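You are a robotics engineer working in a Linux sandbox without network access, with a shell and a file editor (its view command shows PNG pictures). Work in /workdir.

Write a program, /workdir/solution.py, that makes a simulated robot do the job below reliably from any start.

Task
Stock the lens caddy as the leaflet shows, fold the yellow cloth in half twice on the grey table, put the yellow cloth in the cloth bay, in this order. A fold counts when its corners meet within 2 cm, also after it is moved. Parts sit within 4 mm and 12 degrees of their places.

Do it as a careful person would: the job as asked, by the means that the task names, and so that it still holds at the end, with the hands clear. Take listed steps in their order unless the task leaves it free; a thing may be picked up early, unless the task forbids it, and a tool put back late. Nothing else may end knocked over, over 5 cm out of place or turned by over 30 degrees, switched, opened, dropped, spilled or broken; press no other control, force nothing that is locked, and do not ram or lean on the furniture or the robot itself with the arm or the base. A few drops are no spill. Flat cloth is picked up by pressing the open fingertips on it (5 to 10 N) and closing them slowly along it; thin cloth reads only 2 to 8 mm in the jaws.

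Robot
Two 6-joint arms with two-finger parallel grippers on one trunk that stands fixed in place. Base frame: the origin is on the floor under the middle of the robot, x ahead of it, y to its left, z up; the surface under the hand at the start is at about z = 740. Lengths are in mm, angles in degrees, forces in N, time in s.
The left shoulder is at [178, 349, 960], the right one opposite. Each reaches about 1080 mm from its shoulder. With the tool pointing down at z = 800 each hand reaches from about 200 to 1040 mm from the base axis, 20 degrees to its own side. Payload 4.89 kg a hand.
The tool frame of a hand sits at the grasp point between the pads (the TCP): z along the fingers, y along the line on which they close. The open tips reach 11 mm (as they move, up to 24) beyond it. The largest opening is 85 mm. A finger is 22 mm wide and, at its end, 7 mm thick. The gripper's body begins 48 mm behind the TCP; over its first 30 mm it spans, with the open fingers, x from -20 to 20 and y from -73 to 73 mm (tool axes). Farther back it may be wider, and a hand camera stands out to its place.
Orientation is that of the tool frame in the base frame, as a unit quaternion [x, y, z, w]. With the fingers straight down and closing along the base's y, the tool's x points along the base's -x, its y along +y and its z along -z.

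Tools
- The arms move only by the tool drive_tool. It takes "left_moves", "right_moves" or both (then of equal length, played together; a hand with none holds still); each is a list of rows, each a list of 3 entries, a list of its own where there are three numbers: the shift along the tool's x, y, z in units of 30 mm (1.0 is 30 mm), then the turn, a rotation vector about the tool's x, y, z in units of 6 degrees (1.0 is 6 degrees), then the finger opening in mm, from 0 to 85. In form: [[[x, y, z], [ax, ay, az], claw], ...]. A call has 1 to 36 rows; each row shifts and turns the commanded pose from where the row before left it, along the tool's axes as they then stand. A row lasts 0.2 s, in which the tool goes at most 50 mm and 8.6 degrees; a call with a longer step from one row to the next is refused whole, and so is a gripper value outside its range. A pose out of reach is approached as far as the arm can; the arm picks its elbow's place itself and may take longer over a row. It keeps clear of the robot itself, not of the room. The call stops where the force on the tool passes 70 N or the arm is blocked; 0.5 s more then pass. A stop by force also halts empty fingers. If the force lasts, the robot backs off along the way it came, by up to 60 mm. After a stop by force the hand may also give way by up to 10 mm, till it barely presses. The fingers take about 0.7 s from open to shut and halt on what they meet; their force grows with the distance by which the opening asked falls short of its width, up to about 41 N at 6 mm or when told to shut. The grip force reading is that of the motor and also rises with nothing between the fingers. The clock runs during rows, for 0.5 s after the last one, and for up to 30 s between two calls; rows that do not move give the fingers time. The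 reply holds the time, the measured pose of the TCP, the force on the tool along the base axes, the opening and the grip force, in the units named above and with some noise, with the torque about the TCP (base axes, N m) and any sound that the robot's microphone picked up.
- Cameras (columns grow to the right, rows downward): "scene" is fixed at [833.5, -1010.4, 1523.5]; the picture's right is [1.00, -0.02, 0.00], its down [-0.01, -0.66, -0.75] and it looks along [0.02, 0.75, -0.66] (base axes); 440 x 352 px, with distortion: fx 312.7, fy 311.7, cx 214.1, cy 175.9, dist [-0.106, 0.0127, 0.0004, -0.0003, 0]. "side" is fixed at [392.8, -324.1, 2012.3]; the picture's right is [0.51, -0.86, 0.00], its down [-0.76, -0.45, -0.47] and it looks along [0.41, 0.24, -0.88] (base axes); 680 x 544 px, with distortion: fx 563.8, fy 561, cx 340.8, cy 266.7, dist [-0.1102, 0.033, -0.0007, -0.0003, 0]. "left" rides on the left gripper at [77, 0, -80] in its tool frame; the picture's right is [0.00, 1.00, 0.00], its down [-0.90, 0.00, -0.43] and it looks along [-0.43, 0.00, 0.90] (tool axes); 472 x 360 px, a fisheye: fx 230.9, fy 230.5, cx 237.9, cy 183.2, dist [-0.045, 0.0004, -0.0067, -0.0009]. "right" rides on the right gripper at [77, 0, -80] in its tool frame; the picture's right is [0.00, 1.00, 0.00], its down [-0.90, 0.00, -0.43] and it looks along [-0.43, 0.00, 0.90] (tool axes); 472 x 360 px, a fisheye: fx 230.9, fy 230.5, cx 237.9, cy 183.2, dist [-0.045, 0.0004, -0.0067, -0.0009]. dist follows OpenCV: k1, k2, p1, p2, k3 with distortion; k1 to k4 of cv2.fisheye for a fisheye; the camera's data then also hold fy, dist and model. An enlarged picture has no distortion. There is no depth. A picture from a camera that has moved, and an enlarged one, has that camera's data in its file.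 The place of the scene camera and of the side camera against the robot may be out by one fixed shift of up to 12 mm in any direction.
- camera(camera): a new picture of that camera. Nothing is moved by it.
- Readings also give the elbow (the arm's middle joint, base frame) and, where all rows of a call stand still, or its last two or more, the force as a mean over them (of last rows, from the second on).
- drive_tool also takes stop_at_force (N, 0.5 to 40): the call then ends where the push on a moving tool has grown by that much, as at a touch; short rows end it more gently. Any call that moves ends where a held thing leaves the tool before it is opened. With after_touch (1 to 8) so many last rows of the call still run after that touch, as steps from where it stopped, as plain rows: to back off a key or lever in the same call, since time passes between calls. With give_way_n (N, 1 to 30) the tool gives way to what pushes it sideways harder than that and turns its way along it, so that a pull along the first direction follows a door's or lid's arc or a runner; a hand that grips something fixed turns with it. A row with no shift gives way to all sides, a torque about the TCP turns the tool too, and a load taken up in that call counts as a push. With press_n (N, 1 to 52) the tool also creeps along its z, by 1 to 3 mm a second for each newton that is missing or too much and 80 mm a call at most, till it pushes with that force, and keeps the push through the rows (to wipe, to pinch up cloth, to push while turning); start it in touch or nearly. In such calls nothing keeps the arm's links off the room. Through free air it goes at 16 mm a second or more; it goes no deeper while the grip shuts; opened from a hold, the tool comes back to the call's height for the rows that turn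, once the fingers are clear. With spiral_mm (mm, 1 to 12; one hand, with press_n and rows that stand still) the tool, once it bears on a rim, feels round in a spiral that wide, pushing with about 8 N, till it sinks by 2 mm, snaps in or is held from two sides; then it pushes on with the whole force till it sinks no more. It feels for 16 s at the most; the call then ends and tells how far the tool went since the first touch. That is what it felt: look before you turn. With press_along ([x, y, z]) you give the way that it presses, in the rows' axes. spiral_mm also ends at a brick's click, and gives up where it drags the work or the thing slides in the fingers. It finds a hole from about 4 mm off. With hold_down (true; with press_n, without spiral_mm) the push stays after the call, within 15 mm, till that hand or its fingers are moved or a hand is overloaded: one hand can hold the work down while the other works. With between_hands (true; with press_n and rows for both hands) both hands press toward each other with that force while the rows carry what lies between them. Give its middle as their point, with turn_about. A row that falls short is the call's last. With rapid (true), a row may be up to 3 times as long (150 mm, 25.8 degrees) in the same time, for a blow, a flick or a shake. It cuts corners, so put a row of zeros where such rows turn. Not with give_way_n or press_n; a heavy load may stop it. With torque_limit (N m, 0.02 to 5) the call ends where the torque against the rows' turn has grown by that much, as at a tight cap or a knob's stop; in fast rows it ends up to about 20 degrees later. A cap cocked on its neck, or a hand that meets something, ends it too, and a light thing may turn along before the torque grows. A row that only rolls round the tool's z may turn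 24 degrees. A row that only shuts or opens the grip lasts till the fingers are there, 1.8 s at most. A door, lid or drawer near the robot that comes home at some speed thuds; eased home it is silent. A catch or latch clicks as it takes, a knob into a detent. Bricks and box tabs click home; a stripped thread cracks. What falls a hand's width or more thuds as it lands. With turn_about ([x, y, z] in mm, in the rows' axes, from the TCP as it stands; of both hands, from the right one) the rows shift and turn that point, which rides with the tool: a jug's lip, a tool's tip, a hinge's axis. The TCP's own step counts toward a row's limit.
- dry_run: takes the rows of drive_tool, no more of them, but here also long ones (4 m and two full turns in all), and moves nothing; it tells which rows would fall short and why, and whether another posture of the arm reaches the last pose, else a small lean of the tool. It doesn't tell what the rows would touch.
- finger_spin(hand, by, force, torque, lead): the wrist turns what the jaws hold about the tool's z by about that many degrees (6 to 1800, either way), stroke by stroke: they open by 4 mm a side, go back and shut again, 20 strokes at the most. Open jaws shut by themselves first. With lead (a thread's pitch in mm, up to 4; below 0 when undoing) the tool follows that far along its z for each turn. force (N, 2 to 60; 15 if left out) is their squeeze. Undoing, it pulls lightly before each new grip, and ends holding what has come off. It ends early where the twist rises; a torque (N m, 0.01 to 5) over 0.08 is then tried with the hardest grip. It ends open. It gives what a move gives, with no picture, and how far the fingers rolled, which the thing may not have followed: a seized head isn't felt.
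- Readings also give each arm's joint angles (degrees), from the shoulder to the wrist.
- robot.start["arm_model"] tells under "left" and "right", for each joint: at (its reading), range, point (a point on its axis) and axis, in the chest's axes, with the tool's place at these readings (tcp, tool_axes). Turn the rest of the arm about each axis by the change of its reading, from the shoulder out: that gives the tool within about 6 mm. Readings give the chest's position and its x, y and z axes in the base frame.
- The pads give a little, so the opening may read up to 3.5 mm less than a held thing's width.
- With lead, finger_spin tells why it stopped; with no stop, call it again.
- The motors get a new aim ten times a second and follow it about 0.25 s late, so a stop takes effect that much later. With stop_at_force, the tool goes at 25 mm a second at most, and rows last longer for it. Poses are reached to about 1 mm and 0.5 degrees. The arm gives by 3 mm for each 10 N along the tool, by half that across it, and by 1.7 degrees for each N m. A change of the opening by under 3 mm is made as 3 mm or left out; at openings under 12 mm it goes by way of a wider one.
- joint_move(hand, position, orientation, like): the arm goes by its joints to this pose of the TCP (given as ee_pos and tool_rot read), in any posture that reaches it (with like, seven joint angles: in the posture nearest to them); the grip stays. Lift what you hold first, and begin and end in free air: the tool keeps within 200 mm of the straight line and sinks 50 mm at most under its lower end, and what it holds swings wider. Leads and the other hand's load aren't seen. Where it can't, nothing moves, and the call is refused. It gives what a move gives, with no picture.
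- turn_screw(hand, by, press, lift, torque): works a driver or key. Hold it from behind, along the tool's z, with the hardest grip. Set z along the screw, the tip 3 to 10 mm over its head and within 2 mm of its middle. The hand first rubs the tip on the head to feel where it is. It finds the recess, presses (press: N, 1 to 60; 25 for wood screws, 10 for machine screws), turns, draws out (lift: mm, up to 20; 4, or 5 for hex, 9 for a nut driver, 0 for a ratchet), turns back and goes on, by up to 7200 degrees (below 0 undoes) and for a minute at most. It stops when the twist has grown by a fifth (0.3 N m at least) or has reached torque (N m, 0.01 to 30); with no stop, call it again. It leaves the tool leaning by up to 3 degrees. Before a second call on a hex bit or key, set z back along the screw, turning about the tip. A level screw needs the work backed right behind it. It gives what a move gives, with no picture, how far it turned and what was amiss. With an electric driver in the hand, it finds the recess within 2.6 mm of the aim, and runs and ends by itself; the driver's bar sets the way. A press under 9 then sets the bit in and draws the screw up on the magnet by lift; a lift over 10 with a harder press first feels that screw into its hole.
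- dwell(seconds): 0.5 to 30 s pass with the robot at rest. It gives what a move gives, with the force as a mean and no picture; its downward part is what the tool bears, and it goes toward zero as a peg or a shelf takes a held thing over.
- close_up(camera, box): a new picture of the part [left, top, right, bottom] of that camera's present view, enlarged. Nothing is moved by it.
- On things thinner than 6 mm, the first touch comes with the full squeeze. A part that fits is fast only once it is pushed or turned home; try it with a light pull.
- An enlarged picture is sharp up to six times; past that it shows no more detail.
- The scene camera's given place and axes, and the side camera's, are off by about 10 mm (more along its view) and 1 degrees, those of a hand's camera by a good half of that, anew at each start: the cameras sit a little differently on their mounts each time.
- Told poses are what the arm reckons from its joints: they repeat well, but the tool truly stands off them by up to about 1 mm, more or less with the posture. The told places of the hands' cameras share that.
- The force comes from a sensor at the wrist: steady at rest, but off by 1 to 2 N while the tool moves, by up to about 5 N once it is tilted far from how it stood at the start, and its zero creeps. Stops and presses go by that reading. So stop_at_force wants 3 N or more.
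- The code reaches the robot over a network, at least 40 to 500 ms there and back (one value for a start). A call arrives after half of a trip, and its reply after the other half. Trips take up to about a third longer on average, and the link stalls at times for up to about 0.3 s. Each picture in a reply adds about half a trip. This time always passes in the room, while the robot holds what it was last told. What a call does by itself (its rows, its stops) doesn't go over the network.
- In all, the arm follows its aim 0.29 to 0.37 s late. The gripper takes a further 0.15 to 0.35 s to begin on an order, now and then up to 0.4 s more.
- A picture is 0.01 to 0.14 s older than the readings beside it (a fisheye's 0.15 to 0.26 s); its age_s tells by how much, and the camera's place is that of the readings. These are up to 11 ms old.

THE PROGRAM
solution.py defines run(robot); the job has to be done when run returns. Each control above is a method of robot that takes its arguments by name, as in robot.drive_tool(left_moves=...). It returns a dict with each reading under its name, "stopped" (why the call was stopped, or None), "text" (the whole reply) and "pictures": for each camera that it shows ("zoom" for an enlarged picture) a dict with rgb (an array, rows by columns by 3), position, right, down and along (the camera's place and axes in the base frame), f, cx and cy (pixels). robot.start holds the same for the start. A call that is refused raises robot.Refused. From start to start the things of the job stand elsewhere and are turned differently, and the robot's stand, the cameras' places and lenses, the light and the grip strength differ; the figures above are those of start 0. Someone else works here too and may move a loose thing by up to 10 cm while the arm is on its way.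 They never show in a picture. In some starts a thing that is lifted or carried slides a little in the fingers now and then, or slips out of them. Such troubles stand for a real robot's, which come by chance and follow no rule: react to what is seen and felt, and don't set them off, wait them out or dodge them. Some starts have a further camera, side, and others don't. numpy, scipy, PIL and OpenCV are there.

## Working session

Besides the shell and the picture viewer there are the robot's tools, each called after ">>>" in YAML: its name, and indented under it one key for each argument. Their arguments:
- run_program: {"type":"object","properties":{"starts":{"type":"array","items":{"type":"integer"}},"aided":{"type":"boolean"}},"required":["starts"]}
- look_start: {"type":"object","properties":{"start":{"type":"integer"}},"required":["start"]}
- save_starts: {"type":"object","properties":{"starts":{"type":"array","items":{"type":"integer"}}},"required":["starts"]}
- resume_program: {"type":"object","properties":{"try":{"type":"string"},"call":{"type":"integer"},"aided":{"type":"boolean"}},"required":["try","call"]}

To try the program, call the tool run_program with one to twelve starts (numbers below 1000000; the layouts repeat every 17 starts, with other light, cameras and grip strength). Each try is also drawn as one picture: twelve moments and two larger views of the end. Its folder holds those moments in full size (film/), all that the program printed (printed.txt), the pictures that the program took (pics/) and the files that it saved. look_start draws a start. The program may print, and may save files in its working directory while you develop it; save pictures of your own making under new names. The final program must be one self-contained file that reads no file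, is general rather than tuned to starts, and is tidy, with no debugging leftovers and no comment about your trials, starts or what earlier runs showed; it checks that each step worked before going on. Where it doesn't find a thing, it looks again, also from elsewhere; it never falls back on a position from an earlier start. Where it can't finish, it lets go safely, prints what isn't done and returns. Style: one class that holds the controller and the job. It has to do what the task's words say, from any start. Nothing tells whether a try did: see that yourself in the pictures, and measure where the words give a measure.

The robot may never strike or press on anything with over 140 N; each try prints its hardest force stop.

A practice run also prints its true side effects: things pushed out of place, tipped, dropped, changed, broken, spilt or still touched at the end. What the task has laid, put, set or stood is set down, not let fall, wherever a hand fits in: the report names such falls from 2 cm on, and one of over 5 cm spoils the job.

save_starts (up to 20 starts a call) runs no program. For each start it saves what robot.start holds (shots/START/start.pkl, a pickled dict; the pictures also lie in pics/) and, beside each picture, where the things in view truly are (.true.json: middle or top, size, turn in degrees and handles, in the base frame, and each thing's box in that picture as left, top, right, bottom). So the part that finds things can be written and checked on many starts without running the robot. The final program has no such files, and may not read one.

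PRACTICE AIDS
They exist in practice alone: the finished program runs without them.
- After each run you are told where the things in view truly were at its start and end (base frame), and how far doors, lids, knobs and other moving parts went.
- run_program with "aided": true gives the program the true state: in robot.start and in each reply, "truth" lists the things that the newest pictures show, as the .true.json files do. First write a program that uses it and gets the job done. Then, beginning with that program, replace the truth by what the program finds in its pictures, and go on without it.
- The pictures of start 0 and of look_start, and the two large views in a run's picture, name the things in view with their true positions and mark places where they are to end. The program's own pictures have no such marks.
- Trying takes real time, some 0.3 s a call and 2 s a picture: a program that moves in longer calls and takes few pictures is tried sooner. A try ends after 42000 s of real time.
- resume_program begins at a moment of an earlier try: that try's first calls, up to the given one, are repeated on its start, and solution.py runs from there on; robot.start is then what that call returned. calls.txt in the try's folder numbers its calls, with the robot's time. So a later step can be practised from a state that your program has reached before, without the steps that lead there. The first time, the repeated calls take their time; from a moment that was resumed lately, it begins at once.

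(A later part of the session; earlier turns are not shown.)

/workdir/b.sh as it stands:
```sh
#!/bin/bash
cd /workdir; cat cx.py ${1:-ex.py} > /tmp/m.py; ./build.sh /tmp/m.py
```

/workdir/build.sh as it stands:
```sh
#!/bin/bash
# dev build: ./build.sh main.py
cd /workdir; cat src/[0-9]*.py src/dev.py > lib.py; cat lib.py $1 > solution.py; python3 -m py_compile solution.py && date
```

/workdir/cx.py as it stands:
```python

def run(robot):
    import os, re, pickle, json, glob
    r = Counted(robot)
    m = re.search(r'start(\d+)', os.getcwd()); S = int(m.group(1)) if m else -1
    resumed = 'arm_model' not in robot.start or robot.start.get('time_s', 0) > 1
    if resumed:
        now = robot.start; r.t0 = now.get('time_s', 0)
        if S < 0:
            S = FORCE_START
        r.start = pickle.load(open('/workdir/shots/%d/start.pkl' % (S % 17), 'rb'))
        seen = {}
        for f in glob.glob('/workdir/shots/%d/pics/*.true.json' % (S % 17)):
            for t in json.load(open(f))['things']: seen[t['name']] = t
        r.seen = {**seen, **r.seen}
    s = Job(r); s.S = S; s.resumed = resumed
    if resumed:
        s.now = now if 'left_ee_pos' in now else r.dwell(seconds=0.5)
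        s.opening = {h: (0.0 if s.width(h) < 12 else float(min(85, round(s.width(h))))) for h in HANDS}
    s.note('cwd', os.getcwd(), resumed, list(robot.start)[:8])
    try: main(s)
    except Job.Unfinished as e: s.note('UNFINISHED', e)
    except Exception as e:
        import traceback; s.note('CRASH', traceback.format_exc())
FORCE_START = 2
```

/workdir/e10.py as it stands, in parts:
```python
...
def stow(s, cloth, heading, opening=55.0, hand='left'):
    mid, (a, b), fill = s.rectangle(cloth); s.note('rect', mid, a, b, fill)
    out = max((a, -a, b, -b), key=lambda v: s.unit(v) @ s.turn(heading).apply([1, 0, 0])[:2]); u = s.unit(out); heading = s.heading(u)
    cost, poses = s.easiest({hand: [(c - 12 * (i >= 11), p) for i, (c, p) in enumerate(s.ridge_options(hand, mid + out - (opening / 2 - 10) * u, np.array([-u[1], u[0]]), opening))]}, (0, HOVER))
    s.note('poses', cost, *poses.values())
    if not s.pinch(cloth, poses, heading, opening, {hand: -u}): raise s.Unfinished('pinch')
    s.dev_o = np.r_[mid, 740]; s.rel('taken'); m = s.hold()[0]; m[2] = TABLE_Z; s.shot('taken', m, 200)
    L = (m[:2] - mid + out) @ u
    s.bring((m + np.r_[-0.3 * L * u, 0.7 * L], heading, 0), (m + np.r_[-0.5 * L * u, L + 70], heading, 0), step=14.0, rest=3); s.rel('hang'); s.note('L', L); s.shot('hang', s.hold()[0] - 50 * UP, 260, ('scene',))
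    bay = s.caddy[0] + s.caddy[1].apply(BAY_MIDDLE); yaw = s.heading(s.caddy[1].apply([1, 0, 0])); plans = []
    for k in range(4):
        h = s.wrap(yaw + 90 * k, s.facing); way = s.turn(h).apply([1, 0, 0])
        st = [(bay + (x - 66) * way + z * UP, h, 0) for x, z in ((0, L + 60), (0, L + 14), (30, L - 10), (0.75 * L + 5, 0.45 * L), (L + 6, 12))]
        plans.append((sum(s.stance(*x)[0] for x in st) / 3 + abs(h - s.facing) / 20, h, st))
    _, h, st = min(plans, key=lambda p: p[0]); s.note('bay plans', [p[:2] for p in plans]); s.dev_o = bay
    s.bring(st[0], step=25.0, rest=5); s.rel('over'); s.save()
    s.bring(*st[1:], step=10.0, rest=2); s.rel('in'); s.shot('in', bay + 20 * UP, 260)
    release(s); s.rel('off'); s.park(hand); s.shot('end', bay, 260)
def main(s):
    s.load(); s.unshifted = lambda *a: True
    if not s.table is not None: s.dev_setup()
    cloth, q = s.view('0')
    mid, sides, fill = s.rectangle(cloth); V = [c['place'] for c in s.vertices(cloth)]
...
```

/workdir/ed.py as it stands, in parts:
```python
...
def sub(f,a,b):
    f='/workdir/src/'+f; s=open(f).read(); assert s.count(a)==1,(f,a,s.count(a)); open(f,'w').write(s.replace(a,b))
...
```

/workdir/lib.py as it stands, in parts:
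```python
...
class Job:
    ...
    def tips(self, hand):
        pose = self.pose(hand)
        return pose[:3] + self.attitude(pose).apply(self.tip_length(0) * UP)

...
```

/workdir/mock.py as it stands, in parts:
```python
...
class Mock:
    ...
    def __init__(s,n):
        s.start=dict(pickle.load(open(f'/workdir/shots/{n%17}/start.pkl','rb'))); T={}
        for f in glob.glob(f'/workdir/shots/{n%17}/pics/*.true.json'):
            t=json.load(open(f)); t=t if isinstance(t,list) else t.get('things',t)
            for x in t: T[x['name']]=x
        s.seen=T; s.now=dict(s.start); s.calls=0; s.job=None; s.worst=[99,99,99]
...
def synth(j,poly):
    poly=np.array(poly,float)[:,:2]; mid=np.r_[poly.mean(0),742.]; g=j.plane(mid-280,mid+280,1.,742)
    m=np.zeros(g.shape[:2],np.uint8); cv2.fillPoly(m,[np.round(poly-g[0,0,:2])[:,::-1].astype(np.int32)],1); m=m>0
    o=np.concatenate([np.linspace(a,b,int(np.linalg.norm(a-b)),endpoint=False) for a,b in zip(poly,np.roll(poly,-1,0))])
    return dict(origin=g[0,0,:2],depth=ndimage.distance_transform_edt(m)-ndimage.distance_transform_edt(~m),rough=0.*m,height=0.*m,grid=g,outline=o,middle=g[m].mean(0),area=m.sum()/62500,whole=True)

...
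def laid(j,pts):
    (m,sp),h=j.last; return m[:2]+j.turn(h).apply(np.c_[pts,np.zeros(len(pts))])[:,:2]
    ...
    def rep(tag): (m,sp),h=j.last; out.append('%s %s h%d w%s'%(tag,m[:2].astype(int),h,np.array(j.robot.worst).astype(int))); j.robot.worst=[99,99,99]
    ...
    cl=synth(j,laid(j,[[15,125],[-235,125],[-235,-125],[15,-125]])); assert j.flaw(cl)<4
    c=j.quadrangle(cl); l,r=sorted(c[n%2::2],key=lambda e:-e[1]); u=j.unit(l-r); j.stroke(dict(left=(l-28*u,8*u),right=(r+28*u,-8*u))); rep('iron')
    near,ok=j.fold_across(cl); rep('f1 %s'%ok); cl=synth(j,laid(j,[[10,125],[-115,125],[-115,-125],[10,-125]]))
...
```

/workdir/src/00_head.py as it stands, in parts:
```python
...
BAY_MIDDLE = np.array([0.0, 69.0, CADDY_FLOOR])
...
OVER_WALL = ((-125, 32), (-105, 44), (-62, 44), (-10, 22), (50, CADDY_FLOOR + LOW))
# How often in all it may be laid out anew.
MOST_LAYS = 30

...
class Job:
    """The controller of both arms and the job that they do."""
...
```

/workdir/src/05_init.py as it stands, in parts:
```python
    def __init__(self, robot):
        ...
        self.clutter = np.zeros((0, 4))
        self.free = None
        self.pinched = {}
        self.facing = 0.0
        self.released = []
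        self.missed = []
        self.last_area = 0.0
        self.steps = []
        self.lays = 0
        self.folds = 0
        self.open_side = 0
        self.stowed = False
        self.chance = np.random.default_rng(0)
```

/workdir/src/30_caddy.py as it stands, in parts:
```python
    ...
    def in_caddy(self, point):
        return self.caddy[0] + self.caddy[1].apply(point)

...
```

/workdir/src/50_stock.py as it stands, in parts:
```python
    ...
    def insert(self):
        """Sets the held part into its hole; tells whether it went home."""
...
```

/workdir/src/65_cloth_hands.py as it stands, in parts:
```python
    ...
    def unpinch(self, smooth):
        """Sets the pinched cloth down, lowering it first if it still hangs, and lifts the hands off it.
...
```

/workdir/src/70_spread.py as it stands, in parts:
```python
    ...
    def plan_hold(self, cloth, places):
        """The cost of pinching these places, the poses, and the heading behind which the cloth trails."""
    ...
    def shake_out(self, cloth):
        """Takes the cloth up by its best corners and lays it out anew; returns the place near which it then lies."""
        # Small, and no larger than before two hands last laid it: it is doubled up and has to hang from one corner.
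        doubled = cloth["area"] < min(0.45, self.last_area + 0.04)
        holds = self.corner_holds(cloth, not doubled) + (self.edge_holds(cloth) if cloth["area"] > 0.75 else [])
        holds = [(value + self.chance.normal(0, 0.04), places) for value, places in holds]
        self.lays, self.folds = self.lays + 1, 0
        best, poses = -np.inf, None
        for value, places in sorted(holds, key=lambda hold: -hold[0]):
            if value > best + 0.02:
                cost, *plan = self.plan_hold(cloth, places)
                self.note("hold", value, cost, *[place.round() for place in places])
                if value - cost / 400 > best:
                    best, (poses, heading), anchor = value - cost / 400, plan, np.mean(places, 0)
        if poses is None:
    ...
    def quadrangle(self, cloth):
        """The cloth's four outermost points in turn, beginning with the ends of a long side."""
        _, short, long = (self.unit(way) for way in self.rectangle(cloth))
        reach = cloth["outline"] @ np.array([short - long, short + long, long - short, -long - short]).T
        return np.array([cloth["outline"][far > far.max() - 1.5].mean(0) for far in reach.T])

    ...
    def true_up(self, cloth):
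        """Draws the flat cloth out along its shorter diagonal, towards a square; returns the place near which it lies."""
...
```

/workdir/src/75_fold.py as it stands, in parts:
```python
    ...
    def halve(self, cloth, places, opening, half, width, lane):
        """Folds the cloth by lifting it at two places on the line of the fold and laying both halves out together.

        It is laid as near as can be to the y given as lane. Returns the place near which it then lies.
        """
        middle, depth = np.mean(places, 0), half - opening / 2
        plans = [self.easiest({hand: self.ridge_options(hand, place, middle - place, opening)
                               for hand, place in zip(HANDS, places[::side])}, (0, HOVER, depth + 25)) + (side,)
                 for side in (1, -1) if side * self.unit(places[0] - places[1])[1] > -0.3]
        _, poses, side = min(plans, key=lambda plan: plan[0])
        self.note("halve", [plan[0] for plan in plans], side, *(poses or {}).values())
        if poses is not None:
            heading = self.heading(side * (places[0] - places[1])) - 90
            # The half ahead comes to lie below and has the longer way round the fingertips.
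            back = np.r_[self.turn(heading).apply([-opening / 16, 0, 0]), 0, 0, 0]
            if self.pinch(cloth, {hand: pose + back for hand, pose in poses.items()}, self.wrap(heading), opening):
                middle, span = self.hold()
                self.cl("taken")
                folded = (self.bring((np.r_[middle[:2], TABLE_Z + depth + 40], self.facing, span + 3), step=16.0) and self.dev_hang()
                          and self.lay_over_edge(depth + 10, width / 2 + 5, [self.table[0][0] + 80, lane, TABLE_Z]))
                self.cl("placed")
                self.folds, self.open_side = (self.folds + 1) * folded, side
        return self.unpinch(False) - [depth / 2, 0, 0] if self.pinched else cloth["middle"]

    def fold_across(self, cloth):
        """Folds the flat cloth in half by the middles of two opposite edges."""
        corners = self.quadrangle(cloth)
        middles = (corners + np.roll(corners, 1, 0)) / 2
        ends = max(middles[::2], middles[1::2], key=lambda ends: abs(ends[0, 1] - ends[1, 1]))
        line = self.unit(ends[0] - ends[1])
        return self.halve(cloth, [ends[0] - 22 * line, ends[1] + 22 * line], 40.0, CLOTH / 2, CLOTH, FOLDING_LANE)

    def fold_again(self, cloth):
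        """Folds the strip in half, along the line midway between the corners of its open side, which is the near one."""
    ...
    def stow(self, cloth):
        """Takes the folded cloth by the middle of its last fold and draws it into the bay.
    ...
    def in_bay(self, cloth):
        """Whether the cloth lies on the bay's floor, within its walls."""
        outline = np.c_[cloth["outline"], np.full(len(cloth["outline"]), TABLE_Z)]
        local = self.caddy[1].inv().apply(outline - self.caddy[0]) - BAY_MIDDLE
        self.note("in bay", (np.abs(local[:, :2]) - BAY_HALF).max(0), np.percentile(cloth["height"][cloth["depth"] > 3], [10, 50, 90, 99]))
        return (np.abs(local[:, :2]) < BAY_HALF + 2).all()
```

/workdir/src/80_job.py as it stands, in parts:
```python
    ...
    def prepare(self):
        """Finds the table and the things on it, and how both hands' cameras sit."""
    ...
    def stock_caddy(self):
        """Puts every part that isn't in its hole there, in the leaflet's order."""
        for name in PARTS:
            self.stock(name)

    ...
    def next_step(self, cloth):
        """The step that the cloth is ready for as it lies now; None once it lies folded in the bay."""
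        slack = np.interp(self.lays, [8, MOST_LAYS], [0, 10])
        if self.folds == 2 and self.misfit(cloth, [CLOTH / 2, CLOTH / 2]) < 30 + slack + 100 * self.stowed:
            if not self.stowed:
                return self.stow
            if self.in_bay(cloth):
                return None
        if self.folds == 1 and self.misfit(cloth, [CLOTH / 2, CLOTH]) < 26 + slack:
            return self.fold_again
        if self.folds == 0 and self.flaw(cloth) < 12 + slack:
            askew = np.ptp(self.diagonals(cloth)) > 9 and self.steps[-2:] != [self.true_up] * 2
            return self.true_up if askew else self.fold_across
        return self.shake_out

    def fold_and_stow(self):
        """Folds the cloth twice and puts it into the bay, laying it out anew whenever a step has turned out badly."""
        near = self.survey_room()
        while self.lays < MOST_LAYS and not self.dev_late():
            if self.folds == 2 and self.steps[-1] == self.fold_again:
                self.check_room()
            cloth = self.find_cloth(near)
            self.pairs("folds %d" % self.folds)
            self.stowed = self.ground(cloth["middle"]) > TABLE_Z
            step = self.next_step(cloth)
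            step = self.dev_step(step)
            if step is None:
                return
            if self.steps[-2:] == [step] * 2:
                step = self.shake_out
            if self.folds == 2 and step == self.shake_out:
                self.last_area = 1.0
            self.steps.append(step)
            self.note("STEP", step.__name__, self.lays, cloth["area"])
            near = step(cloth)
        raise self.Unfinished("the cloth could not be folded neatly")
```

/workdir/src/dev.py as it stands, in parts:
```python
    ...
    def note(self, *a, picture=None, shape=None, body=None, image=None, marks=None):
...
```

```bash
cd /workdir && cat > /tmp/p3.py <<'EOF'
import sys; sys.path.insert(0,'/workdir')
from ed import *
sub('70_spread.py','self.lays, self.folds = self.lays + 1, 0','self.folds = 0')
sub('05_init.py','        self.lays = 0\n','')
sub('80_job.py','np.interp(self.lays, [8, MOST_LAYS], [0, 10])','np.interp(len(self.steps), [15, MOST_STEPS], [0, 10])')
sub('80_job.py','while self.lays < MOST_LAYS and','while len(self.steps) < MOST_STEPS and')
sub('80_job.py','step.__name__, self.lays,','step.__name__, len(self.steps),')
sub('00_head.py','''# How often in all it may be laid out anew.
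MOST_LAYS = 30''','''# How often in all it may be handled.
MOST_STEPS = 60''')
sub('75_fold.py','''                self.folds, self.open_side = (self.folds + 1) * folded, side
''','''                self.folds, self.open_side = (self.folds + 1) * folded, side
                self.released = [self.tips(hand) for hand in self.pinched]
''')
s=open('/workdir/mock.py').read()
i=s.index("    c=j.quadrangle(cl); l,r=sorted")
s=s[:i]+'''    for k in range(4):
        cs=j.quadrangle(cl); cost,poses,h=j.plan_hold(cl,[cs[k-1],cs[k]]); out.append('e%d:%d'%(h,min(cost,999)))
    j.shake_out(synth(j,laid(j,[[0,125],[-235,125],[-235,-125],[-20,-125],[0,-105]]))); rep('edge')
    cl=synth(j,laid(j,[[15,135],[-235,125],[-235,-125],[15,-115]]))
    j.true_up(cl); rep('iron')
    j.fold_across(cl); rep('f%d'%j.folds); cl=synth(j,laid(j,[[10,125],[-115,125],[-115,-125],[10,-125]]))
    j.fold_again(cl); rep('f%d s%d'%(j.folds,j.open_side))
    cl=synth(j,laid(j,[[10,62],[-115,62],[-115,-62],[10,-62]]))
    j.stow(cl); rep('stow %d'%np.linalg.norm(j.last[0][0]-j.in_caddy(BAY_MIDDLE))); cl=synth(j,laid(j,[[10,60],[-110,60],[-110,-60],[10,-60]])); assert j.in_bay(cl)
    j.last_area=1.0; j.shake_out(cl); rep('out')
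    print(n,j.table[0].astype(int),'cpu %d sim %d'%(time.time()-t,j.now['time_s']),*out,sep='|',flush=True)
'''
open('/workdir/mock.py','w').write(s)
EOF
python3 /tmp/p3.py
cat > e16.py <<'EOF'
def main(s):
    import time
    t0 = time.time(); rng = np.random.default_rng(s.S)
    Job.dev_late = lambda s: time.time() - t0 > 9000
    def step(s, step):
        if step is None:
            s.note('DONE'); step = s.shake_out
        Job.dev_splay = rng.choice([0.25, 0.55]); Job.dev_iron = rng.choice([2.0, 4.0])
        Job.dev_grip = [(30.0, 9, 1), (30.0, 9, 0), (46.0, 9, 1), (46.0, 9, 0)][rng.integers(4)]
        s.note('VAR', Job.dev_splay, Job.dev_iron)
        s.steps = s.steps[-8:]
        return step
    Job.dev_step = step
    s.prepare(); s.stock_caddy(); s.note('STOCKED', len(s.stocked), s.now['time_s'])
    for _ in range(5):
        try: s.fold_and_stow()
        except Job.Unfinished as e: s.note('UNFINISHED', e)
        except Exception:
            import traceback; s.note('CRASH', traceback.format_exc())
            if s.pinched: s.unpinch(False)
        if s.dev_late(): break
    s.note('END')
EOF
./b.sh e16.py; (timeout 550 python3 mock.py q 0 1 2 3 4 5 6 7 8 > /tmp/m1.txt 2>&1 &  timeout 550 python3 mock.py q 9 10 11 12 13 14 15 16 > /tmp/m2.txt 2>&1; wait); cat /tmp/m1.txt /tmp/m2.txt | sed 's/  */ /g; s/\[ /[/g' | cut -c1-420
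```

```text
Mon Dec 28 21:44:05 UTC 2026
0|[607 -640]|cpu 11 sim 326|a [858 -119] h0 w[27 2 2]|b [860 -219] h0 w[30 -5 1]|e-90:108|e0:48|e90:56|e180:70|edge [861 -240] h0 w[27 -5 0]|iron [861 -240] h0 w[99 7 15]|f1 [747 -120] h0 w[89 20 11]|f2 s-1 [736 -120] h0 w[51 53 -1]|stow 51 [968 161] h73 w[99 14 0]|out [726 -328] h-90 w[99 4 0]
1|[457 -740]|cpu 12 sim 321|a [708 -139] h0 w[25 8 5]|b [708 -139] h0 w[20 0 51]|e-90:56|e0:36|e90:52|e180:70|edge [710 -139] h0 w[27 3 12]|iron [710 -139] h0 w[99 33 72]|f1 [597 -120] h0 w[89 11 64]|f2 s-1 [586 -140] h0 w[28 40 48]|stow 51 [826 146] h74 w[99 16 22]|out [577 -344] h-90 w[99 11 2]
2|[507 -740]|cpu 13 sim 324|a [758 -119] h0 w[25 2 8]|b [758 -139] h0 w[20 0 28]|e-90:57|e0:36|e90:54|e180:70|edge [761 -140] h0 w[27 6 21]|iron [761 -140] h0 w[99 36 28]|f1 [647 -120] h0 w[89 25 99]|f2 s-1 [636 -79] h0 w[26 17 16]|stow 51 [883 200] h87 w[99 16 1]|out [627 -332] h-89 w[99 10 0]
3|[557 -640]|cpu 13 sim 325|a [810 -120] h0 w[20 5 10]|b [810 -280] h0 w[32 -4 1]|e-90:111|e0:48|e90:56|e180:70|edge [810 -279] h0 w[22 -4 0]|iron [810 -279] h0 w[99 6 26]|f1 [697 -120] h0 w[89 57 24]|f2 s-1 [686 -79] h0 w[24 52 6]|stow 51 [833 190] h85 w[99 21 0]|out [677 -280] h-89 w[99 14 0]
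4|[407 -690]|cpu 12 sim 323|a [660 -69] h0 w[20 1 66]|b [660 -89] h0 w[30 -1 36]|e-90:54|e0:34|e90:52|e180:70|edge [660 -89] h0 w[27 0 35]|iron [660 -89] h0 w[99 34 99]|f1 [547 -130] h0 w[89 20 15]|f2 s-1 [536 -29] h0 w[32 11 69]|stow 51 [773 254] h89 w[99 17 74]|out [526 -294] h-90 w[99 3 1]
5|[557 -740]|cpu 12 sim 327|a [810 -99] h0 w[20 1 2]|b [808 -140] h0 w[20 0 0]|e-90:65|e0:36|e90:54|e180:70|edge [811 -140] h0 w[27 6 9]|iron [811 -140] h0 w[99 36 15]|f1 [697 -120] h0 w[89 20 99]|f2 s-1 [686 -60] h0 w[24 3 6]|stow 51 [910 220] h92 w[99 15 0]|out [676 -331] h-90 w[99 3 -1]
6|[557 -690]|cpu 12 sim 325|a [810 -170] h0 w[20 4 2]|b [810 -269] h0 w[26 -4 3]|e-90:111|e0:48|e90:56|e180:70|edge [810 -269] h0 w[23 -4 5]|iron [810 -269] h0 w[99 6 32]|f1 [697 -170] h0 w[89 39 30]|f2 s-1 [686 -150] h0 w[29 61 3]|stow 51 [798 138] h96 w[99 34 -2]|out [677 -377] h270 w[99 3 0]
7|[407 -790]|cpu 12 sim 324|a [659 -149] h0 w[15 1 2]|b [658 -189] h0 w[22 2 25]|e-90:56|e0:36|e90:54|e180:70|edge [661 -189] h0 w[27 9 11]|iron [661 -189] h0 w[99 38 89]|f1 [547 -130] h0 w[89 12 15]|f2 s-1 [536 -129] h0 w[32 7 7]|stow 51 [762 158] h86 w[99 16 32]|out [527 -370] h-90 w[99 15 10]
8|[457 -640]|cpu 12 sim 323|a [710 -39] h0 w[20 7 93]|b [710 -219] h0 w[30 -5 23]|e-90:60|e0:40|e90:54|e180:70|edge [711 -220] h0 w[27 -6 2]|iron [711 -220] h0 w[99 6 33]|f1 [597 -120] h0 w[89 68 64]|f2 s-1 [586 -40] h0 w[28 47 54]|stow 51 [827 227] h67 w[99 16 98]|out [577 -231] h-90 w[99 13 6]
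9|[457 -790]|cpu 11 sim 320|a [709 -289] h0 w[18 -2 -100]|b [711 -350] h0 w[30 -1 3]|e-90:115|e0:47|e90:55|e180:70|edge [711 -350] h0 w[29 -1 2]|iron [711 -350] h0 w[92 4 29]|f1 [597 -230] h0 w[83 17 22]|f2 s-1 [586 -169] h0 w[37 6 0]|stow 51 [802 103] h95 w[99 16 0]|out [577 -466] h270 w[99 7 0]
10|[507 -740]|cpu 12 sim 325|a [758 -99] h0 w[20 0 13]|b [760 -140] h0 w[22 0 25]|e-90:57|e0:36|e90:54|e180:70|edge [761 -139] h0 w[27 6 21]|iron [761 -139] h0 w[99 36 27]|f1 [647 -120] h0 w[89 31 99]|f2 s-1 [636 -59] h0 w[26 13 16]|stow 51 [879 216] h87 w[99 16 0]|out [627 -320] h-89 w[99 10 5]
11|[507 -740]|cpu 13 sim 318|a [759 -239] h0 w[15 0 0]|b [761 -300] h0 w[36 -4 3]|e-90:110|e0:47|e90:56|e180:70|edge [761 -300] h0 w[32 -4 3]|iron [761 -300] h0 w[99 5 27]|f1 [647 -200] h0 w[89 29 44]|f2 s-1 [636 -220] h0 w[32 53 4]|stow 51 [804 55] h73 w[99 15 20]|out [627 -56] h-89 w[99 13 3]
12|[557 -790]|cpu 12 sim 319|a [808 -290] h0 w[22 3 1]|b [811 -290] h0 w[29 -5 0]|e-90:115|e0:54|e90:56|e180:70|edge [811 -290] h0 w[32 -5 5]|iron [811 -290] h0 w[99 5 20]|f1 [697 -150] h0 w[89 30 16]|f2 s-1 [686 -250] h0 w[27 51 3]|stow 51 [908 5] h35 w[99 16 -1]|out [677 -358] h-90 w[99 10 -2]
13|[557 -690]|cpu 13 sim 332|a [810 -69] h0 w[20 1 5]|b [810 -89] h0 w[23 -1 -1]|e-90:60|e0:36|e90:52|e180:70|edge [810 -90] h0 w[26 1 5]|iron [810 -90] h0 w[99 35 6]|f1 [697 -130] h0 w[89 21 99]|f2 s-1 [686 -9] h0 w[25 6 0]|stow 51 [914 268] h91 w[99 16 0]|out [617 -102] h210 w[99 12 -2]
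14|[557 -740]|cpu 12 sim 324|a [810 -100] h0 w[20 1 0]|b [808 -139] h0 w[20 0 0]|e-90:65|e0:36|e90:54|e180:70|edge [811 -139] h0 w[27 6 9]|iron [811 -139] h0 w[99 36 15]|f1 [697 -120] h0 w[89 15 99]|f2 s-1 [686 -80] h0 w[24 8 6]|stow 51 [870 215] h91 w[97 16 2]|out [677 -332] h-90 w[99 9 0]
15|[557 -790]|cpu 12 sim 320|a [808 -269] h0 w[22 2 1]|b [811 -270] h0 w[31 -4 6]|e-90:110|e0:48|e90:56|e180:70|edge [810 -270] h0 w[23 -15 4]|iron [810 -270] h0 w[99 9 32]|f1 [697 -130] h0 w[89 27 30]|f2 s-1 [686 -250] h0 w[25 34 0]|stow 51 [850 32] h88 w[99 21 -1]|out [677 -394] h-90 w[99 18 -2]
16|[507 -690]|cpu 12 sim 323|a [760 -70] h0 w[20 1 29]|b [760 -90] h0 w[25 -1 23]|e-90:56|e0:36|e90:52|e180:70|edge [760 -90] h0 w[25 1 49]|iron [760 -90] h0 w[99 35 49]|f1 [647 -130] h0 w[89 11 99]|f2 s-1 [636 10] h0 w[27 9 10]|stow 51 [812 287] h98 w[85 16 14]|out [627 -294] h-89 w[99 3 16]
```

```bash
cd /workdir && timeout 300 python3 mock.py l 9 15 12 2>&1 | grep BAD | sed 's/  */ /g' | cut -c1-220 | awk 'NR%2==1' | head -14
```

```text
 BAD ['shake_out', 'pinch'] 2 / 11 37 [100, 48] [57, -100] [ 629 -223 766 -164 0 0] [ 619 -389 766 -166 0 0]
 BAD ['shake_out', 'pinch'] 4 / 11 30 [104, 49] [52, -100] [ 630 -228 766 -164 0 0] [ 618 -384 766 -166 0 0]
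 BAD ['shake_out', 'pinch'] 6 / 11 23 [108, 51] [48, -100] [ 631 -232 766 -164 0 0] [ 617 -379 766 -166 0 0]
 BAD ['shake_out', 'pinch'] 8 / 11 18 [111, 52] [45, -100] [ 632 -236 766 -164 0 0] [ 616 -376 766 -166 0 0]
 BAD ['shake_out', 'pinch'] 10 / 11 18 [111, 52] [45, -100] [ 632 -236 766 -164 0 0] [ 616 -376 766 -166 0 0]
 BAD ['shake_out', 'f', 'unpinch'] 10 / 14 127 [14, -4] [24, 220] [ 800 -145 767 -166 -16 0] [ 815 -398 767 -152 -16 0]
 BAD ['shake_out', 'f', 'unpinch'] 12 / 14 131 [13, -4] [26, 219] [ 799 -143 767 -166 -16 0] [ 816 -400 767 -152 -16 0]
 BAD ['shake_out', 'f', 'unpinch'] 0 / 7 131 [13, -4] [26, 219] [ 799 -143 768 -166 -16 0] [ 816 -400 768 -152 -16 0]
 BAD ['shake_out', 'f', 'unpinch'] 2 / 7 131 [14, -4] [26, 219] [ 799 -143 769 -166 -16 0] [ 816 -400 769 -152 -16 0]
 BAD ['shake_out', 'f', 'unpinch'] 5 / 14 104 [20, -6] [16, 194] [ 802 -154 767 -166 -16 0] [ 812 -388 768 -152 -8 0]
 BAD ['shake_out', 'f', 'unpinch'] 7 / 14 111 [17, -9] [20, 192] [ 801 -150 767 -166 -16 0] [ 815 -392 768 -152 -8 0]
 BAD ['shake_out', 'f', 'unpinch'] 9 / 14 119 [14, -12] [23, 190] [ 799 -146 767 -166 -16 0] [ 817 -396 768 -152 -8 0]
 BAD ['shake_out', 'f', 'unpinch'] 11 / 14 126 [12, -15] [27, 188] [ 798 -142 767 -166 -16 0] [ 819 -399 768 -152 -8 0]
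 BAD ['shake_out', 'f', 'unpinch'] 13 / 14 126 [12, -15] [27, 188] [ 798 -142 767 -166 -16 0] [ 819 -399 768 -152 -8 0]
```

```bash
cd /workdir && rm -rf src_old_1600 && cp -r src src_old_2150 && ./b.sh e16.py
```

```text
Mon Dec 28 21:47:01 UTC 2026
```

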